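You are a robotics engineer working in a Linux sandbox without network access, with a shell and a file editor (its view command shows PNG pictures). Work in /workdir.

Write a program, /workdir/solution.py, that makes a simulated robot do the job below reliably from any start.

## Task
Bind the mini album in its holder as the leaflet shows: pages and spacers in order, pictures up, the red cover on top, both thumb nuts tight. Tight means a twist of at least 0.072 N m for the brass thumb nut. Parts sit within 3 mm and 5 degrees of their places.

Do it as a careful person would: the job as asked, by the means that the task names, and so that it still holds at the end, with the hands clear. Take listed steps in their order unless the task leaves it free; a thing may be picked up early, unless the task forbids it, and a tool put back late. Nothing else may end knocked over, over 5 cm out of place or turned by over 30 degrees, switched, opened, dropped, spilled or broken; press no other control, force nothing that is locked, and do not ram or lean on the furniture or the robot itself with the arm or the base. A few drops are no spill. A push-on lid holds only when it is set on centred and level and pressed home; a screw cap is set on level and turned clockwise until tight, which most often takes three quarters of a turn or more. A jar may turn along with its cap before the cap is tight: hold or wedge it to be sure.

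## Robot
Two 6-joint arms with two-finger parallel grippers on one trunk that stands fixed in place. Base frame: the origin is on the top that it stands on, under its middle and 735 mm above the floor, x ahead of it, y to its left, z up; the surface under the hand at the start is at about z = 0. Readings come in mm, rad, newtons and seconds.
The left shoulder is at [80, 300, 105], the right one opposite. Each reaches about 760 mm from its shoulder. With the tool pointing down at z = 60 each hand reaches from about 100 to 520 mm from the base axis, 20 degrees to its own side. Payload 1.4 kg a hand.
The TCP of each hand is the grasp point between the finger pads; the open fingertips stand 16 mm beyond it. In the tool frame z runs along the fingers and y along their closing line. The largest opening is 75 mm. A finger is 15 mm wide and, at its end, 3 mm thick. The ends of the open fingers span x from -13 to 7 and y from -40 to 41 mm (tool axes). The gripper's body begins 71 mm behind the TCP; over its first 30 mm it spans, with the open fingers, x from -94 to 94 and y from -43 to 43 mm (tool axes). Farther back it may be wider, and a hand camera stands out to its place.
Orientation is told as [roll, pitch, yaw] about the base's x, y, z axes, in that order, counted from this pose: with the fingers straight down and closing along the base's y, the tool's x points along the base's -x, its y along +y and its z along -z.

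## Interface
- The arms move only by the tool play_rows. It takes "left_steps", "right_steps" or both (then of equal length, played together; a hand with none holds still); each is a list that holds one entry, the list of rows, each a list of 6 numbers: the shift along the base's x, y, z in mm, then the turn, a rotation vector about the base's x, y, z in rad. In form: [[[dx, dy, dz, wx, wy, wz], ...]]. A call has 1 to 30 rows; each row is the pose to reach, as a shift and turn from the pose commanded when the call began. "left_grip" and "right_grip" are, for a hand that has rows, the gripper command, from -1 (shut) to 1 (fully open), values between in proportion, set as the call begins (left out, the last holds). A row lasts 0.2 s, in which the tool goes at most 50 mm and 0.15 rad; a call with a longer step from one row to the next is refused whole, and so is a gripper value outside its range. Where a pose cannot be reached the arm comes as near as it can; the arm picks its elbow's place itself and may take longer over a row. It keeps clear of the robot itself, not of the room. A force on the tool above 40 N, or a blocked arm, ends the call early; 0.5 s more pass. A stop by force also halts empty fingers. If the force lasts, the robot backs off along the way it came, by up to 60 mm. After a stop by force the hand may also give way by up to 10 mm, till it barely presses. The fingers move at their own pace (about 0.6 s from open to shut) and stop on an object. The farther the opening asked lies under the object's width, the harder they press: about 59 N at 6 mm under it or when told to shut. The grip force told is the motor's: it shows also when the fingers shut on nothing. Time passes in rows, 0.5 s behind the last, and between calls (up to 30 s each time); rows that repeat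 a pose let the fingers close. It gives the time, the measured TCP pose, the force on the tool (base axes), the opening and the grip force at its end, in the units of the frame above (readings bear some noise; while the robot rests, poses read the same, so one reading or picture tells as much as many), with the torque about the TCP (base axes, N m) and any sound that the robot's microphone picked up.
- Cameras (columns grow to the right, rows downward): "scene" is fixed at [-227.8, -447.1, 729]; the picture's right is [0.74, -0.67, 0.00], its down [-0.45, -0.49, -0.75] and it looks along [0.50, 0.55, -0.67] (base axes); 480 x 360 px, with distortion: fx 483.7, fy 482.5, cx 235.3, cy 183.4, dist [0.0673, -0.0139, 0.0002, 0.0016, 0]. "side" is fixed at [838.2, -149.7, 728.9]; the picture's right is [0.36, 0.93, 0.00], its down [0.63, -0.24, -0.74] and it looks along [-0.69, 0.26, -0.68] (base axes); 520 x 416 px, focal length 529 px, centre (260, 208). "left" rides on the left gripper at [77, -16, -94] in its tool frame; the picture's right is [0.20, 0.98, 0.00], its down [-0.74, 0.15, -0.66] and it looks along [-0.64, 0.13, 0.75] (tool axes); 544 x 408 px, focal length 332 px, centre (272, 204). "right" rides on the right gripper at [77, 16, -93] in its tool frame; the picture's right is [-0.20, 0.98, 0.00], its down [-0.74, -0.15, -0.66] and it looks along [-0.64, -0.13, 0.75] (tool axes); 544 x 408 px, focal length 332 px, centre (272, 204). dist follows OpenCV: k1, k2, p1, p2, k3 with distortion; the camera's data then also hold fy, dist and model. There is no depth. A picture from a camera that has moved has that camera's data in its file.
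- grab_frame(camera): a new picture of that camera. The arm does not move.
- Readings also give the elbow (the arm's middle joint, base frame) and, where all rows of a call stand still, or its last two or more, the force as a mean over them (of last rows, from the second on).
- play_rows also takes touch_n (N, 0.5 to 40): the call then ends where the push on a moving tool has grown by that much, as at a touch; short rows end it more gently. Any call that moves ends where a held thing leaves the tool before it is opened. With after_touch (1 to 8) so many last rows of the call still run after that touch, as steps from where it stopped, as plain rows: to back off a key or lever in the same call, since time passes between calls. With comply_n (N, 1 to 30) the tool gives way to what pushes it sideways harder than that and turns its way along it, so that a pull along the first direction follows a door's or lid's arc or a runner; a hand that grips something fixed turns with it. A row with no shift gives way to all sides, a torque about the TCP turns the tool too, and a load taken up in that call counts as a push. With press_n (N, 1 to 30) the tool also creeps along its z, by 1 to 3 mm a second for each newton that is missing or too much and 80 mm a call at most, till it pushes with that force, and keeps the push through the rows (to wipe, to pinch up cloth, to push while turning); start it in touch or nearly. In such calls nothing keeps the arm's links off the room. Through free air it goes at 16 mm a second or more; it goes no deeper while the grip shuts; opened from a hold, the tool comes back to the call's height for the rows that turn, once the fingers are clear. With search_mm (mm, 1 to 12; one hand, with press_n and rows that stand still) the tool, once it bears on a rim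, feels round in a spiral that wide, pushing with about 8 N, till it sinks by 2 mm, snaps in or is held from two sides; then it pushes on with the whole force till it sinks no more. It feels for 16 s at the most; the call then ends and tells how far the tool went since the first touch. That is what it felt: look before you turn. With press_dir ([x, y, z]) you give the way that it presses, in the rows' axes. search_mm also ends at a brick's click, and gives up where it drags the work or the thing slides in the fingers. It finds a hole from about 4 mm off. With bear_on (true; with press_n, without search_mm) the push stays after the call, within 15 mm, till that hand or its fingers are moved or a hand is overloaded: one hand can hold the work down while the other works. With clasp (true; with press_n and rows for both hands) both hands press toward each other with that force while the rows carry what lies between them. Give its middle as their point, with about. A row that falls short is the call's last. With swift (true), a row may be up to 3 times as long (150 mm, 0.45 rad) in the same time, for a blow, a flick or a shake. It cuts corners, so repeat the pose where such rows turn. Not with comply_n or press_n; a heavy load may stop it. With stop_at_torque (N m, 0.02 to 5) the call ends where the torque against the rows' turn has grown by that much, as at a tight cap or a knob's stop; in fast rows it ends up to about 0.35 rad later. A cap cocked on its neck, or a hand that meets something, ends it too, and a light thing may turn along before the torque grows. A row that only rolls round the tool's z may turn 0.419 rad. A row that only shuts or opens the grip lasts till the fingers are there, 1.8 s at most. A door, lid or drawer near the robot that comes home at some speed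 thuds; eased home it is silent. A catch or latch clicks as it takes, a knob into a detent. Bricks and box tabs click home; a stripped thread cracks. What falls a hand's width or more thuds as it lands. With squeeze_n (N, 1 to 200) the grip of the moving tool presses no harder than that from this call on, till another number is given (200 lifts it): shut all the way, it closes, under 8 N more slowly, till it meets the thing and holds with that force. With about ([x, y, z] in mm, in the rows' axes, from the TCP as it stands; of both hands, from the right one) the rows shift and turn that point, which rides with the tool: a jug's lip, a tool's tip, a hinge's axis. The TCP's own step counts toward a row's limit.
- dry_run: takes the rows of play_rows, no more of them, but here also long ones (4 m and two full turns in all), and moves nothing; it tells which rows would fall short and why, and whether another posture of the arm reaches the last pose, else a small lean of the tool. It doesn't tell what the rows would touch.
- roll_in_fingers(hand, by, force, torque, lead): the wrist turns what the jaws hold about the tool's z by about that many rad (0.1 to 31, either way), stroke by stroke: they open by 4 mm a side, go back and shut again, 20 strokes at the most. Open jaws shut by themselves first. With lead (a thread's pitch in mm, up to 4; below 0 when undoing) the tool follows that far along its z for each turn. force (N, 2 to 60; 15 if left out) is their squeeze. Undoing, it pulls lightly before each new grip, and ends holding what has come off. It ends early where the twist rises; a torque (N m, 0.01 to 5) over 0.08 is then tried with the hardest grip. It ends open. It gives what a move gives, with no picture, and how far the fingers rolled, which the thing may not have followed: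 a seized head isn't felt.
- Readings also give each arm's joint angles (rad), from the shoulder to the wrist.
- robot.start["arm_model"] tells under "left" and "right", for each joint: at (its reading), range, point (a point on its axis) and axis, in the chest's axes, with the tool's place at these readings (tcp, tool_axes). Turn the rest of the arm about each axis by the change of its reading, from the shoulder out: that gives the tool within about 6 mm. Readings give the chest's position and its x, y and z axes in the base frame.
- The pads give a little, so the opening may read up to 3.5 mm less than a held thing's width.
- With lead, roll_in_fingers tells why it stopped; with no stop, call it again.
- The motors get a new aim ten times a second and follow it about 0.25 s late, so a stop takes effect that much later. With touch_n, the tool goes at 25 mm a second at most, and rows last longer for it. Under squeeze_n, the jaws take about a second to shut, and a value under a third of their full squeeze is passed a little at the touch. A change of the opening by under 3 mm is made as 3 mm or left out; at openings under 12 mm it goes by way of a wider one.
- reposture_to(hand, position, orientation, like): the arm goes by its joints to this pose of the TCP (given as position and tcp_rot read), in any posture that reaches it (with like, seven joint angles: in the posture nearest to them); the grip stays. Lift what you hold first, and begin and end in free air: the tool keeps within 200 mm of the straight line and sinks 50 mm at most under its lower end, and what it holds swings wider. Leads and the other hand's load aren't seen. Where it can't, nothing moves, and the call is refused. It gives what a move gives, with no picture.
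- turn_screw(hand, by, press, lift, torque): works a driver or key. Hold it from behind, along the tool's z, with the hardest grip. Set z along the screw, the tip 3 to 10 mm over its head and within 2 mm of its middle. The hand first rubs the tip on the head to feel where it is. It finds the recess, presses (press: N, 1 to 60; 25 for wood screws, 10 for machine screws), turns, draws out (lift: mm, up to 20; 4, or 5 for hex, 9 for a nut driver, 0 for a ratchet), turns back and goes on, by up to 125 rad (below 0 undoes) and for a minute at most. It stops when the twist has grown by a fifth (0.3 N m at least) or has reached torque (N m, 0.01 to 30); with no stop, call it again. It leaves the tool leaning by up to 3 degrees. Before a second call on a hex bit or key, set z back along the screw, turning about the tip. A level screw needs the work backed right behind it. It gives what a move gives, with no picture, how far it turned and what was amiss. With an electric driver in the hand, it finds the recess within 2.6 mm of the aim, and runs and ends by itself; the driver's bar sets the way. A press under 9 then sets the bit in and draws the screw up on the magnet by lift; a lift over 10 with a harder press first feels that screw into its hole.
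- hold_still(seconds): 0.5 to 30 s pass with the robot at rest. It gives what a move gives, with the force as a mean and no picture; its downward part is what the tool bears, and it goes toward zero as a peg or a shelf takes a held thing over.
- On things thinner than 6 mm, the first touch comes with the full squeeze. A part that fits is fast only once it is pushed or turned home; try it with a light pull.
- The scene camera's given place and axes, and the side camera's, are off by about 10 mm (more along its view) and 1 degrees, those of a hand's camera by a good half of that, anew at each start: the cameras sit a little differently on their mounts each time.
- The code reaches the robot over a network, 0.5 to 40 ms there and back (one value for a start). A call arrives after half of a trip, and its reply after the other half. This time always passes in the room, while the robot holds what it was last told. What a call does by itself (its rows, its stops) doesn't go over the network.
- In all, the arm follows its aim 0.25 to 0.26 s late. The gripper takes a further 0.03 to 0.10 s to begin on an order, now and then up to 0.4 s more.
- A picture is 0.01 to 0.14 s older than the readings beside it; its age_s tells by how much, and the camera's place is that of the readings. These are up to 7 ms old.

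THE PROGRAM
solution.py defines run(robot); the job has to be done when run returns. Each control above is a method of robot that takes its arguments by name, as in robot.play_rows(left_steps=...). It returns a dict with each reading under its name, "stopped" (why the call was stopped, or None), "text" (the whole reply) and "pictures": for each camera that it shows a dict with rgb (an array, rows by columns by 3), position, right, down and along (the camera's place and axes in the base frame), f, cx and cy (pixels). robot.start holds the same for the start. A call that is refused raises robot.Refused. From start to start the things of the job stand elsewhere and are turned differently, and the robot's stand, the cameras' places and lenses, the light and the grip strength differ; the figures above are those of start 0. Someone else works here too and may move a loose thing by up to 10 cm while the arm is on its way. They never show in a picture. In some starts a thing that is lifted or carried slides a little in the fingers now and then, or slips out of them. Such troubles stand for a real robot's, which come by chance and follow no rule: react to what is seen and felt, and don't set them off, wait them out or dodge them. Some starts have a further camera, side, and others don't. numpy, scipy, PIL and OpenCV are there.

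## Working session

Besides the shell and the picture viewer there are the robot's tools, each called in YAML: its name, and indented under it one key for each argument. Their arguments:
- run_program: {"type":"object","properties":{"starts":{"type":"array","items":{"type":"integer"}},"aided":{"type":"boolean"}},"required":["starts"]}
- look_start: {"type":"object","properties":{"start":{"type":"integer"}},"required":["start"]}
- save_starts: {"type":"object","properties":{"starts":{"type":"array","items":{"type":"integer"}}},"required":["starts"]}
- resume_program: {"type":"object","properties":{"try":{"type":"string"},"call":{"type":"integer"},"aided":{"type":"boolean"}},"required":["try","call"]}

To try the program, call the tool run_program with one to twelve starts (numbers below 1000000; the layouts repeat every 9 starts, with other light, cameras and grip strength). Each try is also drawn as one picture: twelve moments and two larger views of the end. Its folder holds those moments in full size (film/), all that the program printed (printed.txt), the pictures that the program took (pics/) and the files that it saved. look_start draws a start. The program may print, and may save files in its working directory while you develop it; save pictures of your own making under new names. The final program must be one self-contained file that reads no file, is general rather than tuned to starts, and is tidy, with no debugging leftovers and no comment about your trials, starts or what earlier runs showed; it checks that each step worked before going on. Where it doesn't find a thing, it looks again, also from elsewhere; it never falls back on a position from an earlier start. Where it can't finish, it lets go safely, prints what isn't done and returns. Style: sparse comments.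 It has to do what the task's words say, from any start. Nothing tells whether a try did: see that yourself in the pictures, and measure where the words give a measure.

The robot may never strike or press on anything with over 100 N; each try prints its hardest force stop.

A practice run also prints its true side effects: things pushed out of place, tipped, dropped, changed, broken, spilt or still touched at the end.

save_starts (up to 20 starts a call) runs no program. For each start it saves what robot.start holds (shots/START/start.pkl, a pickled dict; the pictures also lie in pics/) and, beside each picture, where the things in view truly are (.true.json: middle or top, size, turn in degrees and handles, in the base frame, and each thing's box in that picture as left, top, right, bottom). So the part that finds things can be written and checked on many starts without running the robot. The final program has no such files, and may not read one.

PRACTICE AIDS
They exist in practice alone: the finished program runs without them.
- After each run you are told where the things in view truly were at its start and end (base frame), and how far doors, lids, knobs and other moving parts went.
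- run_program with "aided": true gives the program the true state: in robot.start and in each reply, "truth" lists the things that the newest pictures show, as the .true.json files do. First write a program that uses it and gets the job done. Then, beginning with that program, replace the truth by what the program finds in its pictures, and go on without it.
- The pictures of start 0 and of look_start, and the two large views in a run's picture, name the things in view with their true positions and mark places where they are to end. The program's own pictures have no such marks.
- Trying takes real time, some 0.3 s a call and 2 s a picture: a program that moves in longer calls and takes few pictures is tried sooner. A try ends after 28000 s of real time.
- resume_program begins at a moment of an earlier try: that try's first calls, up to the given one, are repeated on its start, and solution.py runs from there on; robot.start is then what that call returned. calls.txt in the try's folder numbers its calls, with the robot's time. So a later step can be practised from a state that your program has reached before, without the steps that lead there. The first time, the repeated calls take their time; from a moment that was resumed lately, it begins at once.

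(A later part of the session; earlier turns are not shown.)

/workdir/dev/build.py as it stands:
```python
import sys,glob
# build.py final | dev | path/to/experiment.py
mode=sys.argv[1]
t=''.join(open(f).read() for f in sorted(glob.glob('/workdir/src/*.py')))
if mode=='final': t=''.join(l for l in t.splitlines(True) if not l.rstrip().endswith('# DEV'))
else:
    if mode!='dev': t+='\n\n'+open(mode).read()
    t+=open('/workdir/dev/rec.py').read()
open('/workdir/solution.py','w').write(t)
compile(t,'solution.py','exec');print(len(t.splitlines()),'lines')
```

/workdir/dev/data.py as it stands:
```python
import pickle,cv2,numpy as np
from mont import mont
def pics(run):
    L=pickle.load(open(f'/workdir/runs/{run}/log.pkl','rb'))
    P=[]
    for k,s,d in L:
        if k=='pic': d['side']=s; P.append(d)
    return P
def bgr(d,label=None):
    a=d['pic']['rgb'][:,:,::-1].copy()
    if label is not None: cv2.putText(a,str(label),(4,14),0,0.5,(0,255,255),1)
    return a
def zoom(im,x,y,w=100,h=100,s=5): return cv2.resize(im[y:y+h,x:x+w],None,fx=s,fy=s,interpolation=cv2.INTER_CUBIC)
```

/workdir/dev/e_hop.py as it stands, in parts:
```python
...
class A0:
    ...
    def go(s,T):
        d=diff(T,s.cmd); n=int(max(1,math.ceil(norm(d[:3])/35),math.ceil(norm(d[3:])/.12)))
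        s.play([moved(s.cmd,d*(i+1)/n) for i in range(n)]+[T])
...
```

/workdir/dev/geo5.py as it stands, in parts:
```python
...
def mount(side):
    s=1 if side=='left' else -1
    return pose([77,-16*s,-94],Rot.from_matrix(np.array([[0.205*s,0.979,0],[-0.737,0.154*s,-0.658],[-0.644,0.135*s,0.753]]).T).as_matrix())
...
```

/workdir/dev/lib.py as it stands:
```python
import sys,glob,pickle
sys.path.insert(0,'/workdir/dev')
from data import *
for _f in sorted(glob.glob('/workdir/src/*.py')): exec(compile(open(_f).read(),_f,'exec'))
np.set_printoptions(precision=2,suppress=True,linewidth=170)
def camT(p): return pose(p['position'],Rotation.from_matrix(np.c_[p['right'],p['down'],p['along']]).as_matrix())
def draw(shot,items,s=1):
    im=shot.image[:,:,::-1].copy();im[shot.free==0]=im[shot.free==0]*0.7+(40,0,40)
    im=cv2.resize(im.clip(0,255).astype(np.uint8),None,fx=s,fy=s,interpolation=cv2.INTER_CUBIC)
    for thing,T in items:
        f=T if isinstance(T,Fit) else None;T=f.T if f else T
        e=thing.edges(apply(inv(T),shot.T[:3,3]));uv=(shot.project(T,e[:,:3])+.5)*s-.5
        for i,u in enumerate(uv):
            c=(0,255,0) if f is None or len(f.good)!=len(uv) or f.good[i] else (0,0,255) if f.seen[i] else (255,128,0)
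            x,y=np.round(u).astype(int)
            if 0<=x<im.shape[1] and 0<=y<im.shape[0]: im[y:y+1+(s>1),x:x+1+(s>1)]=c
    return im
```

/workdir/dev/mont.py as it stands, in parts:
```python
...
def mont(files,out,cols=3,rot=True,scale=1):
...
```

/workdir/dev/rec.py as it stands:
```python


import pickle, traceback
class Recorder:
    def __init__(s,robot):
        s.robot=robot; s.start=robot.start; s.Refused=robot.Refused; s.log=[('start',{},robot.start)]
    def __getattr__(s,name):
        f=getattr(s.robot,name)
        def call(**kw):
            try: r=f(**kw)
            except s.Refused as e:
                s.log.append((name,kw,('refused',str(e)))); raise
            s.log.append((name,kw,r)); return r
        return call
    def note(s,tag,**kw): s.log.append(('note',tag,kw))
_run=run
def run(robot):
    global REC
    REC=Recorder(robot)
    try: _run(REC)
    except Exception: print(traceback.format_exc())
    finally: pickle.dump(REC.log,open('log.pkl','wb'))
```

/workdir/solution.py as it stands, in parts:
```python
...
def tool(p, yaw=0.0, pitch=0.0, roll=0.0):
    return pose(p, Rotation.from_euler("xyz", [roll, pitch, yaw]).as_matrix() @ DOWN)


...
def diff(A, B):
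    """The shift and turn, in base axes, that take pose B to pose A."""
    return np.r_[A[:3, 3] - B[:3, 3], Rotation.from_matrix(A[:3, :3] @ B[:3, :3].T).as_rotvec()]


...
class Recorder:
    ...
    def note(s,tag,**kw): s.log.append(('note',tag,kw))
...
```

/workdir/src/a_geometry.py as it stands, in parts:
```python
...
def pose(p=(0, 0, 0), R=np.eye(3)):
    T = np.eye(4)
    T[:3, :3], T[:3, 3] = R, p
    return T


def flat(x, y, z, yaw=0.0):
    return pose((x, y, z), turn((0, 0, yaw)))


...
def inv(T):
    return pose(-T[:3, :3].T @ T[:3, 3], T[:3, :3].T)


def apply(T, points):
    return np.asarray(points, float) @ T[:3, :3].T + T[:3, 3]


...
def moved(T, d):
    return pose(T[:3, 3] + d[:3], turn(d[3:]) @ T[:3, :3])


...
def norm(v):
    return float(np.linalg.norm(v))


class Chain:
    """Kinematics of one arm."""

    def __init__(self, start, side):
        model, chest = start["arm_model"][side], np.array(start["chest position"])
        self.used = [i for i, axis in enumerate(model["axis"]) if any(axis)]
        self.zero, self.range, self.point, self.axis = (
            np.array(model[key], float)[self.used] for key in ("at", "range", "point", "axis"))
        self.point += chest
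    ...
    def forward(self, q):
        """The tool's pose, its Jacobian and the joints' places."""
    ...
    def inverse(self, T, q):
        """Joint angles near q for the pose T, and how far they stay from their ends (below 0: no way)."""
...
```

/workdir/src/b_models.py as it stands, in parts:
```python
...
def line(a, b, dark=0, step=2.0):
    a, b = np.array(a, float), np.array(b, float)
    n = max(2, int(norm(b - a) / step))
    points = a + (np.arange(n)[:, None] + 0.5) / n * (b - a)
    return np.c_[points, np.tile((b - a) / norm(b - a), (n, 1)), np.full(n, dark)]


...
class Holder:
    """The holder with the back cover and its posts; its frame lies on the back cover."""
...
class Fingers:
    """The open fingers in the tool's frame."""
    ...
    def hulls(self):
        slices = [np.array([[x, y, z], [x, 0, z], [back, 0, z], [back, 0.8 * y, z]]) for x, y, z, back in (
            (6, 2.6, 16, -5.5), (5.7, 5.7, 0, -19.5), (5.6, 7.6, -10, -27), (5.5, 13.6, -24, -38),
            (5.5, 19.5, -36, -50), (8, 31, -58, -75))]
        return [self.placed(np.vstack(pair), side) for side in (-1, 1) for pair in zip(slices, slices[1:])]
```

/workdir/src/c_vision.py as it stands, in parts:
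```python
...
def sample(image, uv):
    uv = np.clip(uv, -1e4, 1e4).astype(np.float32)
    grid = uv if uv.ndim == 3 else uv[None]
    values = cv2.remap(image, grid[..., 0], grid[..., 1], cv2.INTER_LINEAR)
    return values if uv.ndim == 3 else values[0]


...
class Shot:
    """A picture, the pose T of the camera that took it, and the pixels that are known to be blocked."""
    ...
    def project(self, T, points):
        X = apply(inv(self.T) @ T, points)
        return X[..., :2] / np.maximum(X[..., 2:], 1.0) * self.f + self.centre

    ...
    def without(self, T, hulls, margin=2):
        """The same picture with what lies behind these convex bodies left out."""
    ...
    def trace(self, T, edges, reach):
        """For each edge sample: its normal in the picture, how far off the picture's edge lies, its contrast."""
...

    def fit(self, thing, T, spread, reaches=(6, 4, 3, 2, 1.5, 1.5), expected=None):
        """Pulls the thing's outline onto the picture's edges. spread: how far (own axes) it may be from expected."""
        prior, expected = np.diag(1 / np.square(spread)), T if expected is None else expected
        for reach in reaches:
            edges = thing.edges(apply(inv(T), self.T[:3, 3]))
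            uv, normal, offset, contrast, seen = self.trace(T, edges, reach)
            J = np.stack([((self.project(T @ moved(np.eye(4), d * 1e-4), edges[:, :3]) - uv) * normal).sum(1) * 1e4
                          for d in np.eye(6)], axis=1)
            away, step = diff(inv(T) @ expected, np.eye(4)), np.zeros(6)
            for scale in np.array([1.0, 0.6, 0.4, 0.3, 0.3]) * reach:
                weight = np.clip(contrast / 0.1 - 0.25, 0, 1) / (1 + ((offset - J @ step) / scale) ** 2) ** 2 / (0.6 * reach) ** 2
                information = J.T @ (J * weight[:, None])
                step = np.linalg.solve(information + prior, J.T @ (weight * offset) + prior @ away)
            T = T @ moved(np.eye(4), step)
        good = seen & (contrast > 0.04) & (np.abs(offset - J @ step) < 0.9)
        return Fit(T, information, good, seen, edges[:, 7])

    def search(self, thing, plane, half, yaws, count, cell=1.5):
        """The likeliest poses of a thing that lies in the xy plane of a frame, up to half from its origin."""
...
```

```bash
cd /workdir && cat > dev/v4.py <<'E'
from lib import *
res=pickle.load(open('tmp/all.pkl','rb'))
out=[];cache={}
for run in('006_start0','006_start3','006_start7'):
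  P=pics(run)
  for nm in('white','blue','chipboard'):
    R=[r for r in res if r['run']==run and nm in r['key'][0] and r['f']['good'].sum()/r['f']['seen'].sum()>0.7]
    if not R: continue
    r=min(R,key=lambda r:abs(r['shotT'][2,3]-220)+norm(r['shotT'][:2,3]-r['T0'][:2,3]+(90,0)))
    sh=Shot(P[r['i']]['pic'],r['shotT']);s=3
    xs=np.arange(-90,90,1/s);ys=np.arange(70,-70,-1/s)
    g=np.stack([*np.meshgrid(xs,ys),np.full((len(ys),len(xs)),-3.)],2)
    im=sample(sh.image,sh.project(r['f']['T'],g))[:,:,::-1].clip(0,255).astype(np.uint8).copy()
    for x in range(-80,81,10): cv2.line(im,(int((x+90)*s),0),(int((x+90)*s),10+8*(x%20==0)),(0,0,255));cv2.line(im,(int((x+90)*s),95),(int((x+90)*s),100),(0,0,255))
    out.append(im)
mont(out,'tmp/a.png',3,False)
E
python3 dev/v4.py
```

```text
(no output)
```

View /workdir/tmp/a.png

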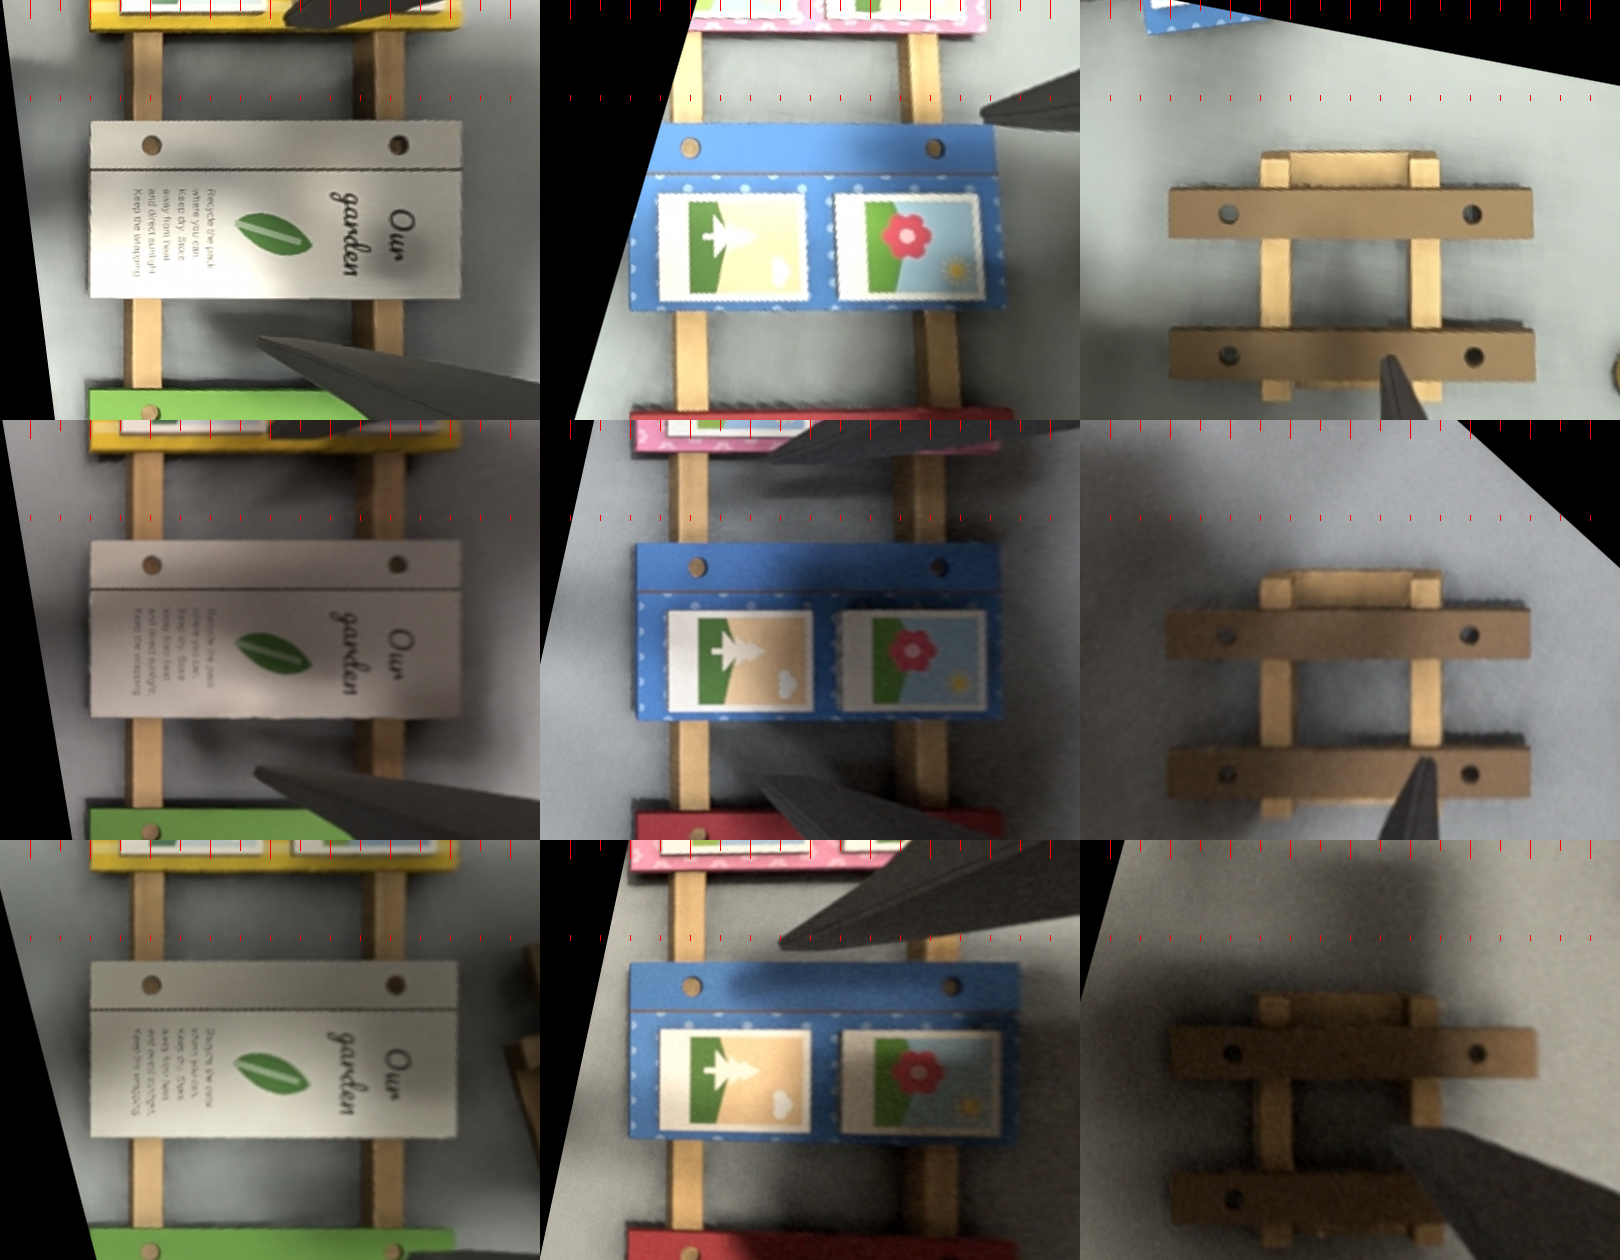

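```bash
cd /workdir
sed -n '1,/^def run/p' dev/e_hop.py | head -n -1 > dev/a0.py
cat dev/a0.py > dev/e_dry.py; cat >> dev/e_dry.py <<'E'
import re
def run(robot):
    first=True
    for side,sg,ys in(('left',1,(200,240,290,330,380,415)),('right',-1,(-31,-73,-112,-160,-191,-248))):
        A=A0(robot,side); A.go(tool([330,sg*300,125]))
        for y in ys:
          for z in (26,85):
            out=[]
            for p in (0,.15,.3,.45,.6):
                xs=np.arange(240,99,-5)
                r=robot.dry_run(**{side+'_steps':[[diff(tool([x,y,z],0,p),A.cmd).tolist() for x in xs]]})
                if first or (y==290 and p==0): print(r.keys(),r['text']); first=False
                out.append(r['text'])
            REC.note('dry',side=side,y=y,z=z,out=out)
E
python3 dev/build.py dev/e_dry.py
```

```text
438 lines
```

run_program:
  starts: [0]
  aided: true

```text
start 0: the program ran to its end; ended at 5 s after 122 calls; force stops 0; side effects: none; picture: runs/008_start0/film.png
truly, at the start (base frame, mm): blue album page middle [227.0, -127.0, 12.0], turned -79.0 degrees; chipboard spacer middle [344.0, 234.0, 11.0], turned -1.0 degrees; yellow album page middle [203.0, 377.0, 12.0], turned -85.0 degrees; chipboard spacer middle [346.0, -73.0, 11.0], turned 4.0 degrees; pink album page middle [210.0, -41.0, 12.0], turned -79.0 degrees; chipboard spacer middle [390.0, 233.0, 11.0], turned -1.0 degrees; green album page middle [218.0, 202.0, 12.0], turned -85.0 degrees; chipboard spacer middle [392.0, -70.0, 11.0], turned 4.0 degrees; white title page middle [210.0, 289.0, 11.0], turned -85.0 degrees; album front cover middle [244.0, -214.0, 11.0], turned -79.0 degrees; brass thumb nut middle [369.0, 99.0, 6.0], turned -97.0 degrees; brass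 thumb nut middle [396.0, 29.0, 6.0], turned -103.0 degrees; spacer rest middle [367.0, 233.0, 5.0], turned -1.0 degrees; album leaflet middle [538.0, 226.0, 133.0], turned -92.0 degrees; letter t type block middle [549.0, -223.0, 12.0], turned 3.0 degrees; wood furniture strip middle [492.0, -155.0, 6.0], turned 90.0 degrees
truly, at the end (base frame, mm): blue album page middle [227.0, -127.0, 12.0], turned -79.0 degrees; chipboard spacer middle [344.0, 234.0, 11.0], turned -1.0 degrees; yellow album page middle [203.0, 377.0, 12.0], turned -85.0 degrees; chipboard spacer middle [346.0, -73.0, 11.0], turned 4.0 degrees; pink album page middle [210.0, -41.0, 12.0], turned -79.0 degrees; chipboard spacer middle [390.0, 233.0, 11.0], turned -1.0 degrees; green album page middle [218.0, 202.0, 12.0], turned -85.0 degrees; chipboard spacer middle [392.0, -70.0, 11.0], turned 4.0 degrees; white title page middle [210.0, 289.0, 11.0], turned -85.0 degrees; album front cover middle [244.0, -214.0, 11.0], turned -79.0 degrees; brass thumb nut middle [369.0, 99.0, 6.0], turned -97.0 degrees; brass thumb nut middle [396.0, 29.0, 6.0], turned -103.0 degrees; spacer rest middle [367.0, 233.0, 5.0], turned -1.0 degrees; page rest middle [210.0, 289.0, 5.0], turned -85.0 degrees; album leaflet middle [538.0, 226.0, 133.0], turned -92.0 degrees; page rest middle [227.0, -127.0, 5.0], turned -79.0 degrees
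dict_keys(['stopped', 'text', 'left hand would fall short', 'truth', 'pictures']) left hand would fall short: row 26, 27, 28, 29 (row 26: the arm would meet the robot's body; short by 7.0 mm and 0.0 rad; no clear posture reaches the last pose from here)
dict_keys(['stopped', 'text', 'left hand would fall short', 'truth', 'pictures']) left hand would fall short: row 7, 8, 9, 10, 11, 12, 13, 14, 15, 16, 17, 18, 19, 20, 21, 22, 23, 24, 25, 26, 27, 28, 29 (row 7: the arm would meet the robot's body; short by 7.0 mm and 0.0 rad; no clear posture reaches the last pose from here)
dict_keys(['stopped', 'text', 'left hand would fall short', 'truth', 'pictures']) left hand would fall short: row 18, 19, 20, 21, 22, 23, 24, 25, 26, 27, 28, 29 (row 18: the arm would meet the robot's body; short by 8.0 mm and 0.0 rad; no clear posture reaches the last pose from here)
```

```bash
cd /workdir && cat > dev/v5.py <<'E'
from lib import *
import re
L=pickle.load(open('runs/008_start0/log.pkl','rb'))
print([(r['left hand would fall short'],r['text']) for n,k,r in L if n=='dry_run' and 'left_steps' in k][:5])
for n,tag,d in L:
    if n!='note':continue
    o=[]
    for t in d['out']:
        m=re.search(r'row (\d+): ([^;]*)',t)
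        o.append('%4d%s'%(245-5*int(m[1])+5,'b' if 'body' in m[2] else 'r') if m else '  ok ')
    print(d['side'],d['y'],d['z'],*o)
import json
for s in range(9):
    T={}
    for f in glob.glob(f'shots/{s}/pics/*.true.json'):
        j=json.load(open(f))
        for t in (j if isinstance(j,list) else j['things']): T[(t['name'],tuple(t['centre']))]=t
    print(s,[(k[0].replace('album ','').replace('chipboard ','').replace('brass thumb ','').replace(' page','')[:7],int(k[1][0]),int(k[1][1]),int(t['yaw']+90)) for k,t in sorted(T.items()) if any(w in k[0] for w in('page','cover','spacer','nut','album leaflet')) and 'rest' not in k[0]])
E
python3 dev/v5.py
```

```text
Traceback (most recent call last):
  File "/workdir/dev/v5.py", line 4, in <module>
    print([(r['left hand would fall short'],r['text']) for n,k,r in L if n=='dry_run' and 'left_steps' in k][:5])
            ~^^^^^^^^^^^^^^^^^^^^^^^^^^^^^^
KeyError: 'left hand would fall short'
```

```bash
cd /workdir && sed -i "s/r\['left hand would fall short'\],r\['text'\]/list(r)[2:3],r['text'][:60]/" dev/v5.py && python3 dev/v5.py
```

```text
[(['left hand would fall short'], 'left hand would fall short: row 26, 27, 28, 29 (row 26: the '), (['left hand would fall short'], 'left hand would fall short: row 28, 29 (row 28: the arm woul'), (['left hand would fall short'], 'left hand would fall short: row 28, 29 (row 28: the arm woul'), (['left hand would fall short'], 'left hand would fall short: row 28, 29 (row 28: the arm woul'), (['left hand would fall short'], 'left hand would fall short: row 29 (row 29: the arm would me')]
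left 200 26  120b  110b  110b  110b  105b
left 200 85  115b  110b  105b   ok   245r
left 240 26  130b  120b  110b  105b  105b
left 240 85  135b  130b  130b  130b  245r
left 290 26  215b  200b  180b  160b  150b
left 290 85  160b  150b  140b  135b  245r
left 330 26  220b  205b  190b  170b  155b
left 330 85  175b  160b  155b  145b  245r
left 380 26  190b  175b  160b  140b  125b
left 380 85  130b  125b  120b  120b  245r
left 415 26  110b  110b  105b  105b  105b
left 415 85   ok    ok    ok    ok   245r
right -31 26  105b   ok    ok    ok    ok 
right -31 85   ok    ok    ok    ok   245r
right -73 26   ok    ok    ok    ok    ok 
right -73 85   ok    ok    ok    ok   245r
right -112 26   ok    ok    ok    ok    ok 
right -112 85   ok    ok    ok    ok   245r
right -160 26  105b  105b   ok    ok    ok 
right -160 85   ok    ok    ok    ok   245r
right -191 26  115b  110b  110b  110b  110b
right -191 85   ok    ok    ok    ok   245r
right -248 26  135b  120b  110b  105b  105b
right -248 85  135b  130b  130b  130b  245r
0 [('front c', 244, -214, 11), ('leaflet', 538, 226, -2), ('blue', 227, -127, 11), ('nut', 369, 99, -7), ('nut', 396, 29, -13), ('spacer', 344, 234, 89), ('spacer', 346, -73, 94), ('spacer', 390, 233, 89), ('spacer', 392, -70, 94), ('green', 218, 202, 5), ('pink', 210, -41, 11), ('white t', 210, 289, 5), ('yellow', 203, 377, 5)]
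1 [('front c', 227, -248, 5), ('leaflet', 521, 230, 4), ('blue', 219, -160, 5), ('nut', 357, 114, -3), ('nut', 361, 21, 2), ('spacer', 322, 212, 90), ('spacer', 344, -111, 113), ('spacer', 368, 212, 90), ('spacer', 386, -93, 113), ('green', 186, 210, -17), ('pink', 211, -73, 5), ('white t', 211, 294, -17), ('yellow', 236, 379, -17)]
2 [('front c', 161, -208, -2), ('leaflet', 520, 190, -3), ('blue', 164, -120, -2), ('nut', 300, 14, 6), ('nut', 352, 104, 9), ('spacer', 297, -86, 65), ('spacer', 328, 215, 101), ('spacer', 339, -105, 65), ('spacer', 373, 224, 101), ('green', 203, 201, -5), ('pink', 167, -32, -2), ('white t', 210, 288, -5), ('yellow', 218, 376, -5)]
3 [('front c', 155, -191, -26), ('leaflet', 572, 192, 2), ('blue', 194, -112, -26), ('nut', 399, 72, 2), ('nut', 435, 148, -3), ('spacer', 374, -68, 118), ('spacer', 387, 240, 96), ('spacer', 415, -46, 118), ('spacer', 433, 245, 96), ('green', 199, 223, -16), ('pink', 232, -33, -26), ('white t', 223, 307, -16), ('yellow', 246, 392, -16)]
4 [('front c', 162, -212, 2), ('leaflet', 515, 341, 0), ('blue', 160, -124, 2), ('nut', 253, -17, -33), ('nut', 332, -3, -20), ('spacer', 320, 254, 67), ('spacer', 362, 236, 67), ('spacer', 384, -68, 104), ('spacer', 428, -57, 104), ('green', 180, 206, -13), ('pink', 157, -36, 2), ('white t', 200, 292, -13), ('yellow', 220, 377, -13)]
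5 [('front c', 181, -228, 7), ('leaflet', 524, 231, -5), ('blue', 170, -140, 7), ('nut', 358, 60, 26), ('nut', 382, 125, 25), ('spacer', 322, -117, 115), ('spacer', 324, 231, 89), ('spacer', 364, -97, 115), ('spacer', 370, 230, 89), ('green', 219, 228, -5), ('pink', 159, -53, 7), ('white t', 227, 315, -5), ('yellow', 235, 403, -5)]
6 [('front c', 237, -215, 12), ('leaflet', 525, 217, -4), ('blue', 218, -129, 12), ('nut', 361, 40, 12), ('nut', 386, 101, 12), ('spacer', 314, 248, 107), ('spacer', 337, -90, 78), ('spacer', 358, 261, 107), ('spacer', 382, -100, 78), ('green', 185, 221, 1), ('pink', 200, -43, 12), ('white t', 183, 309, 1), ('yellow', 182, 397, 1)]
7 [('front c', 197, -204, 10), ('leaflet', 568, 317, -1), ('blue', 181, -117, 10), ('nut', 321, -7, -32), ('nut', 410, 105, 15), ('spacer', 377, 278, 107), ('spacer', 415, -65, 92), ('spacer', 421, 291, 107), ('spacer', 461, -64, 92), ('green', 267, 211, -1), ('pink', 165, -31, 10), ('white t', 268, 299, -1), ('yellow', 269, 387, -1)]
8 [('front c', 221, -225, 14), ('leaflet', 526, 264, 2), ('blue', 199, -140, 14), ('nut', 261, 156, 0), ('nut', 386, 52, -35), ('spacer', 316, 282, 94), ('spacer', 339, -63, 63), ('spacer', 362, 285, 94), ('spacer', 380, -84, 63), ('green', 200, 239, -3), ('pink', 177, -55, 14), ('white t', 205, 327, -3), ('yellow', 211, 415, -3)]
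```

```bash
cd /workdir && python3 - <<'E'
import re
p='src/c_vision.py';t=open(p).read()
t=t.replace('''        """Pulls the thing's outline onto the picture's edges. spread: how far (own axes) it may be from expected."""
        prior, expected = np.diag(1 / np.square(spread)), T if expected is None else expected
''','''        """Pulls the thing's outline onto the picture's edges. doubt: the covariance (own axes) round expected."""
        prior, expected = np.linalg.inv(doubt), T if expected is None else expected
''').replace("def fit(self, thing, T, spread,","def fit(self, thing, T, doubt,")
t=t.replace("/ scale) ** 2) ** 2 / (0.6 * reach) ** 2","/ scale) ** 2) ** 2 / reach ** 2")
open(p,'w').write(t)
p='src/a_geometry.py';t=open(p).read()
t=t.replace('''class Chain:''','''def spread(*sigmas):
    return np.diag(np.square(sigmas))


def lever(arm):
    """Carries a shift and turn over to a point this far from where they were given."""
    return np.block([[np.eye(3), np.cross(arm, np.eye(3))], [np.zeros((3, 3)), np.eye(3)]])


def both(R):
    return np.kron(np.eye(2), R)


class Chain:''')
open(p,'w').write(t)
E
cat > src/d_arm.py <<'E'


# ---------------------------------------------------------------- arms

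class Calibration:
    """Kalman filter for how far each hand truly is from its readings, and for the holder's place."""
    LOCAL = np.array([0.5] * 3 + [0.004] * 3)
    ARM = np.r_[[0.04] * 6, [0.02] * 3, [6] * 3, [0.02] * 3, [2] * 3, [0.015] * 3, LOCAL]

    def __init__(self):
        self.P = spread(*self.ARM, *self.ARM, 40, 40, 0.2)
        self.x = np.zeros(len(self.P))
        self.first_seen = None

    @property
    def holder(self):
        return self.first_seen @ flat(*self.x[-3:-1], 0, self.x[-1])

    def basis(self, index, T, J):
        """The effect on the hand of joint zeros, sag, the arm's footing, the hand's seat and a local rest."""
        B, n = np.zeros((6, len(self.x))), len(self.ARM)
        B[:, index * n:(index + 1) * n] = np.c_[J, J[:, 1:4] * J[2, 1:4] / 300, lever(T[:3, 3] - (250, 80, 0)),
                                                both(T[:3, :3]), np.eye(6)]
        return B

    def forget(self, index, travel):
        local = np.arange(-6, 0) + (index + 1) * len(self.ARM)
        keep = math.exp(-travel / 0.6) * (1 - 0.1 * min(1.0, travel / 0.004))
        self.x[local] *= keep
        self.P[local] *= keep
        self.P[:, local] *= keep
        self.P[local, local] += (1 - keep ** 2) * self.LOCAL ** 2

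    def learn(self, H, doubt, offset, information):
        gain = self.P @ H.T @ np.linalg.inv(doubt)
        self.x += gain @ offset
        self.P -= gain @ (doubt - np.linalg.inv(np.linalg.inv(doubt) + information)) @ gain.T


def camera_pose(picture):
    axes = np.c_[picture["right"], picture["down"], picture["along"]]
    return pose(picture["position"], Rotation.from_matrix(axes).as_matrix())


class Arm:
    """One arm with its camera. told is the pose that is read, aim the one commanded, hand the true one."""
    DEAD_BAND = np.array([0.007, 0.017, 0.013, 0.008, 0.010, 0.010])
    ALL, WRIST, SHOULDER = [0, 1, 2, 3, 4, 5], [3, 4, 5], [1]

    def __init__(self, robot, side, calibration):
        self.robot, self.side, self.calibration = robot, side, calibration
        self.index, self.sign = (0, 1) if side == "left" else (1, -1)
        self.chain, self.told = Chain(robot.start, side), None
        self.read(robot.start)
        self.aim = self.told
        self.told_mount = self.mount = inv(self.told) @ camera_pose(robot.start["pictures"][side])

    def read(self, reply):
        self.q = np.array(reply[self.side + "_joint angles"])[self.chain.used]
        self.J = self.chain.forward(self.q)[1]
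        self.gap, self.force = reply[self.side + "_finger_gap"], np.array(reply[self.side + "_ft_force"])
        roll, pitch, yaw = reply[self.side + "_tcp_rot"]
        self.set_told(tool(reply[self.side + "_position"], yaw, pitch, roll))

    def set_told(self, told):
        if self.told is not None:
            self.calibration.forget(self.index, norm(diff(told, self.told) * ([1 / 300] * 3 + [1] * 3)))
        self.told = told

    @property
    def hand(self):
        return moved(self.told, self.calibration.basis(self.index, self.told, self.J) @ self.calibration.x)

    def solve(self, goal):
        """The pose to command for a true pose, and the room that its joints have left."""
        told, q = goal, self.chain.zero
        for _ in range(3):
            q, room = self.chain.inverse(told, q)
            error = self.calibration.basis(self.index, told, self.chain.forward(q)[1]) @ self.calibration.x
            told = moved(goal, -error)
        return told, room

    def play(self, path, grip=None, **options):
        """Runs through the commanded poses; tells whether it got to the end."""
        if grip is not None:
            options[self.side + "_grip"] = float(np.clip(grip / 37.5 - 1, -1, 1))
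        for first in range(0, len(path), 30):
            part = path[first:first + 30]
            options[self.side + "_steps"] = [[diff(T, self.aim).tolist() for T in part]]
            self.reply = self.robot.play_rows(**options)
            self.read(self.reply)
            if self.reply["stopped"] or "out of reach" in self.reply["text"]:
                print("   short:", self.side, self.reply["stopped"], [l for l in self.reply["text"].splitlines() if "reach" in l])  # DEV
                self.aim = self.told
                return False
            self.aim = part[-1]
        return True

    def rows(self, aims, step):
        path = [self.aim]
        for aim in aims:
            start, d = path[-1], diff(aim, path[-1])
            n = max(1, math.ceil(norm(d[:3]) / step), math.ceil(norm(d[3:]) / min(0.12, step / 150)))
            path += [moved(start, d * (i + 1) / n) for i in range(n)]
        return path[1:] + path[-1:]

    def go(self, *goals, step=30.0, **options):
        return self.play(self.rows([self.solve(goal)[0] for goal in goals], step), **options)

    def nudge(self, error, point, joints, weights):
        """Works off an error at a point with these joints alone, crossing their dead bands; friction holds the rest."""
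        J = (lever(point - self.hand[:3, 3]) @ self.J)[:, joints] * np.array(weights)[:, None]
        dq = np.zeros(6)
        dq[joints] = np.linalg.lstsq(J, error * weights, rcond=None)[0]
        lag, way = np.linalg.solve(self.J, diff(self.aim, self.told)), np.sign(dq)
        lag = np.where(np.abs(dq) > 0.001, way * np.maximum(way * lag, 0.7 * self.DEAD_BAND) + dq, 0.5 * lag)
        return self.play(self.rows([moved(self.told, self.J @ lag)], 3.0))

    def look(self):
        picture = self.robot.grab_frame(camera=self.side)["pictures"][self.side]
        self.set_told(camera_pose(picture) @ inv(self.told_mount))
        self.picture = picture
        return Shot(picture, self.hand @ self.mount).without(self.hand, Fingers(self.gap).hulls())

    def find_mount(self, pictures):
        """Finds where the camera really sits from the open fingers, which stay sharp in the mean of many pictures."""
        shot = Shot(dict(pictures[0], rgb=np.mean([p["rgb"] for p in pictures], axis=0)), self.told_mount)
        fingers = Fingers(self.gap)
        edges = fingers.edges()
        log = cv2.GaussianBlur(np.log(shot.image.mean(2) + 10), (0, 0), 2)
        slope = np.dstack([cv2.Sobel(log, cv2.CV_32F, 1, 0), cv2.Sobel(log, cv2.CV_32F, 0, 1)])
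        outward = shot.trace(np.eye(4), edges, 2)[1] * np.where(np.isin(edges[:, 7], (0, 3)), -1, 1)[:, None]
        shifts = np.stack(np.meshgrid(*[np.arange(-16, 16.1, 2)] * 3), axis=-1).reshape(-1, 3)
        score = np.tanh((sample(slope, shot.project(np.eye(4), edges[:, :3] + shifts[:, None])) * outward).sum(2)).mean(1)
        fit = shot.fit(fingers, pose(shifts[score.argmax()]), spread(20, 20, 20, 0.012, 0.012, 0.012), expected=np.eye(4))
        self.mount = inv(fit.T) @ self.told_mount
        return fit.support

    def doubt(self, T, own):
        """How the filter's state shows in a thing's apparent pose, and that pose's covariance."""
        basis = self.calibration.basis(self.index, self.told, self.J)
        H = -both(T[:3, :3].T) @ lever(T[:3, 3] - self.hand[:3, 3]) @ basis
        if own is None:
            H[[0, 1, 5], [-3, -2, -1]] = 1
            own = spread(0.05, 0.05, 0.05, 0.001, 0.001, 0.001)
        return H, H @ self.calibration.P @ H.T + own

    def learn(self, shot, fit, expected, own):
        """Takes a fit into the calibration; gives the thing's pose as it stands after that."""
        H, doubt = self.doubt(expected, own)
        seen = inv(shot.T) @ fit.T
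        self.calibration.learn(H, doubt, diff(inv(expected) @ fit.T, np.eye(4)), fit.information)
        shot.T = self.hand @ self.mount
        return shot.T @ seen
E
cat > dev/e_fine.py <<'E'
np.set_printoptions(precision=2,suppress=True,linewidth=170)
def see_holder(A,Hd,wide=False):
    shot=A.look(); exp=A.calibration.holder; D=A.doubt(exp,None)[1]
    starts=[T for s,T in shot.search(Hd,exp,40,np.radians(np.arange(-9,10,3)),3)] if wide else [exp]
    f=max((shot.fit(Hd,T,D,expected=exp) for T in starts),key=lambda f:f.support*f.visible)
    off=diff(inv(exp)@f.T,np.eye(4))
    REC.note('holder',side=A.side,told=A.told,aim=A.aim,q=A.q,cam=inv(f.T)@shot.T,mount=A.mount,support=f.support,info=f.information)
    A.learn(shot,f,exp,None); return f,off
def run(robot):
    rng=np.random.default_rng(0); cal=Calibration(); Hd=Holder()
    c=[t for t in robot.start['truth'] if 'back cover' in t['name']]
    for side,sg in(('left',1),('right',-1)):
        A=Arm(robot,side,cal); P=[]
        for p in ((330,300,125),(260,280,130),(230,200,130),(200,sg*40+60*(sg>0)+0,120)):
            A.go(tool([p[0],p[1]*sg if p[0]>200 else (120 if sg>0 else 10),p[2]])); A.look(); P.append(A.picture)
        print(side,'mount',A.find_mount(P),A.mount[:3,3])
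        if cal.first_seen is None:
            sh=A.look(); cal.first_seen=sh.search(Hd,flat(265,85,17),60,np.radians(np.arange(-9,10,3)),1)[0][1]
        f,off=see_holder(A,Hd,True); print(f.support,off,cal.holder[:3,3])
        base=lambda: cal.holder@tool([-40,0,58])
        for d in ((0,sg*30,25),(-20,0,20),(0,0,10),(0,0,0)):
            A.go(pose(d)@base()); f,off=see_holder(A,Hd,True); print(round(f.support,2),off*[1,1,1,1e3,1e3,1e3])
        pt=np.array([-26,21,14.])
        for trial in range(8):
            rel=moved(tool([-40,0,58]),np.r_[rng.uniform(-3,3,3),rng.uniform(-.02,.02,3)])
            A.go(pose((-15,sg*10,15))@cal.holder@rel); A.go(cal.holder@rel,step=6); row=[]
            def err():
                f,off=see_holder(A,Hd); goal=cal.holder@rel
                return np.r_[apply(goal,pt)-apply(A.hand,pt),diff(goal,A.hand)[3:]]
            for it in range(12):
                e=err(); coarse=norm(e[:2])>2.5 or norm(e[3:5])>.025
                row.append('%s%.1f/%.1f/%.0f'%('C' if coarse else '',norm(e[:2]),e[2],e[5]*1e3))
                if not coarse and norm(e[:2])+40*abs(e[5])<.45 and abs(e[2])<1: break
                if coarse: A.nudge(e,apply(A.hand,pt),A.ALL,[1,1,1,100,100,100])
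                else: A.nudge(e,apply(A.hand,pt),A.WRIST+(A.SHOULDER if abs(e[2])>1 else []),[1,1,1 if abs(e[2])>1 else 0,0,0,40])
            A.nudge(np.array([0,0,-5,0,0,0.]),apply(A.hand,pt),A.SHOULDER,[0,0,1,0,0,0]); e2=err()
            print(*row,'| down',(e-e2)*[1,1,1,1e3,1e3,1e3])
        A.go(pose((0,sg*80,30))@base(),tool([300,sg*330,125]))
E
python3 -c "
import numpy as np
a=np.array([1.,2,3]);w=np.array([.3,.1,.7]);print(np.cross(a,np.eye(3))@w,np.cross(w,a))"; python3 dev/build.py dev/e_fine.py
```

```text
[-1.1 -0.2  0.5] [-1.1 -0.2  0.5]
617 lines
```

run_program:
  starts: [0]
  aided: true

```text
start 0: the program ran to its end; ended at 225 s after 338 calls; force stops 0; side effects: none; picture: runs/009_start0/film.png
truly, at the start (base frame, mm): blue album page middle [227.0, -127.0, 12.0], turned -79.0 degrees; chipboard spacer middle [344.0, 234.0, 11.0], turned -1.0 degrees; yellow album page middle [203.0, 377.0, 12.0], turned -85.0 degrees; chipboard spacer middle [346.0, -73.0, 11.0], turned 4.0 degrees; pink album page middle [210.0, -41.0, 12.0], turned -79.0 degrees; chipboard spacer middle [390.0, 233.0, 11.0], turned -1.0 degrees; green album page middle [218.0, 202.0, 12.0], turned -85.0 degrees; chipboard spacer middle [392.0, -70.0, 11.0], turned 4.0 degrees; white title page middle [210.0, 289.0, 11.0], turned -85.0 degrees; album front cover middle [244.0, -214.0, 11.0], turned -79.0 degrees; brass thumb nut middle [369.0, 99.0, 6.0], turned -97.0 degrees; brass thumb nut middle [396.0, 29.0, 6.0], turned -103.0 degrees; spacer rest middle [367.0, 233.0, 5.0], turned -1.0 degrees; album leaflet middle [538.0, 226.0, 133.0], turned -92.0 degrees; letter t type block middle [549.0, -223.0, 12.0], turned 3.0 degrees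; wood furniture strip middle [492.0, -155.0, 6.0], turned 90.0 degrees
truly, at the end (base frame, mm): blue album page middle [227.0, -127.0, 12.0], turned -79.0 degrees; chipboard spacer middle [344.0, 234.0, 11.0], turned -1.0 degrees; yellow album page middle [203.0, 377.0, 12.0], turned -85.0 degrees; chipboard spacer middle [346.0, -73.0, 11.0], turned 4.0 degrees; pink album page middle [210.0, -41.0, 12.0], turned -79.0 degrees; chipboard spacer middle [390.0, 233.0, 11.0], turned -1.0 degrees; green album page middle [218.0, 202.0, 12.0], turned -85.0 degrees; chipboard spacer middle [392.0, -70.0, 11.0], turned 4.0 degrees; white title page middle [210.0, 289.0, 11.0], turned -85.0 degrees; album front cover middle [244.0, -214.0, 11.0], turned -79.0 degrees; brass thumb nut middle [369.0, 99.0, 6.0], turned -97.0 degrees; brass thumb nut middle [396.0, 29.0, 6.0], turned -103.0 degrees; spacer rest middle [367.0, 233.0, 5.0], turned -1.0 degrees; page rest middle [210.0, 289.0, 5.0], turned -85.0 degrees; album leaflet middle [538.0, 226.0, 133.0], turned -92.0 degrees; page rest middle [227.0, -127.0, 5.0], turned -79.0 degrees
0.41 -6.79  0.37  0.63]
0.97 [ 0.81  0.91  0.13 -3.01 -1.1   2.11]
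0.97 [ 0.03  0.39 -0.04 -1.17  1.44  1.34]
2.0/-3.1/2 0.6/0.3/-0 1.1/0.4/0 1.0/0.5/0 0.0/0.2/1 | down [-0.27  0.64 -4.05 13.04  9.84  0.17]
C8.5/0.9/-3 1.9/0.2/5 1.0/-0.0/6 0.8/-0.1/-4 0.8/-0.1/-3 0.6/-0.1/-1 1.5/-0.3/1 1.4/-0.3/0 0.6/-0.2/1 0.6/-0.1/1 1.1/0.1/1 1.1/-0.0/1 | down [-0.33  0.7  -3.87 12.17 11.3   0.91]
C3.6/-2.4/1 2.1/1.1/-2 0.4/1.1/2 0.1/1.4/1 0.4/0.2/2 0.4/0.4/2 0.5/0.5/-3 0.4/0.5/-2 0.8/0.3/-2 0.8/0.3/-1 0.8/0.2/-0 0.8/0.2/-0 | down [ 1.29 -1.79 -3.88  0.14  3.58  0.63]
C2.8/-2.7/0 1.8/1.1/-2 0.2/1.1/6 0.2/1.0/5 0.3/0.8/3 0.4/0.8/-3 0.3/0.8/-2 | down [-0.44  0.7  -3.77 12.78 11.06 -1.62]
C8.4/-0.3/-1 1.3/0.6/3 1.1/0.3/2 0.7/0.3/2 0.7/0.3/2 0.3/0.4/-3 0.2/0.4/0 | down [-0.48  0.47 -3.72 12.59  9.26  0.25]
C6.8/0.2/-2 2.4/1.7/2 1.4/1.7/1 1.6/0.6/0 1.1/0.5/1 0.8/0.4/-2 0.7/0.7/-3 0.6/0.7/-1 0.9/0.6/0 1.1/0.7/4 0.8/0.7/4 0.8/0.5/4 | down [-0.65  0.5  -4.24 14.38 11.15  7.78]
C4.1/-1.8/-6 1.0/2.2/1 0.1/2.0/1 0.4/0.4/1 | down [-0.31  0.38 -4.81 14.65 11.21 -0.03]
C5.2/-0.3/-5 2.2/0.7/2 0.7/0.8/1 1.2/0.6/1 1.1/0.6/1 0.4/0.7/1 | down [-0.55  0.7  -4.41 14.22 11.29 -0.19]
right mount 0.9147727272727273 [ 81.39  23.65 -94.84]
0.9369627507163324 [19.83 11.69 10.02  0.08  0.02 -0.07] [217.84  88.33  17.  ]
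0.98 [-3.5   3.43  0.34  4.2   4.5   1.19]
0.99 [-0.52 -1.18 -0.96 -5.4   4.88  0.53]
0.83 [ 1.73  0.02  1.07  3.04 -4.83 -1.14]
0.98 [ 0.43 -0.6  -0.87 -1.05  3.37 -1.71]
C4.0/-3.2/3 2.1/-1.0/0 0.5/1.0/-1 1.1/0.8/-0 0.5/1.0/0 1.5/0.8/0 1.4/0.9/-1 0.1/1.1/-0 1.0/0.7/1 1.0/0.9/0 0.3/1.0/0 0.3/0.7/0 | down [ 0.11 -0.19 -0.9  -2.06 -1.5   1.31]
C9.1/-3.9/0 C3.1/-1.4/2 C2.8/-0.9/-3 1.1/0.5/-3 0.3/0.2/7 0.3/0.3/6 0.3/0.1/-1 | down [-0.01 -0.07 -0.5  -1.31 -1.72  0.96]
C7.3/-2.8/5 2.4/-0.6/-4 2.3/-1.2/-1 1.2/-1.0/-0 1.0/-1.1/-0 0.3/-0.8/1 | down [ 0.16  0.04 -0.32  0.28  0.46 -0.4 ]
C5.9/-4.1/1 0.7/-1.4/0 C2.5/0.6/0 0.5/1.5/2 0.1/1.6/-2 0.7/1.5/-1 0.1/1.3/-0 0.2/0.5/1 | down [ 0.34 -0.26 -0.9  -1.19 -1.5   1.34]
C5.6/-4.1/2 0.8/-1.0/-3 0.1/-1.4/-0 0.2/-1.2/-0 0.1/-0.9/-1 | down [-0.47 -0.22 -3.36 -7.75  2.1   1.  ]
C6.4/-3.1/0 1.4/-1.2/2 1.7/-1.1/-1 0.5/1.8/-2 0.3/1.3/0 0.3/1.4/-0 0.1/1.2/-1 0.2/1.2/-2 0.2/-0.6/1 | down [ 0.23 -0.21 -0.95 -1.24 -1.12 -1.68]
C7.6/-2.9/1 2.2/-1.1/-0 1.3/-0.8/-1 1.1/-1.1/1 0.2/-1.1/1 0.3/-1.0/-0 | down [-0.29 -0.32 -3.79 -8.8   2.21  0.63]
C6.1/-2.8/2 1.1/-2.1/-3 1.2/1.2/-3 1.0/0.6/3 0.8/1.1/3 1.2/0.8/3 0.3/0.7/2 | down [-0.14 -0.15 -2.15 -5.02 -0.22  1.75]
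```

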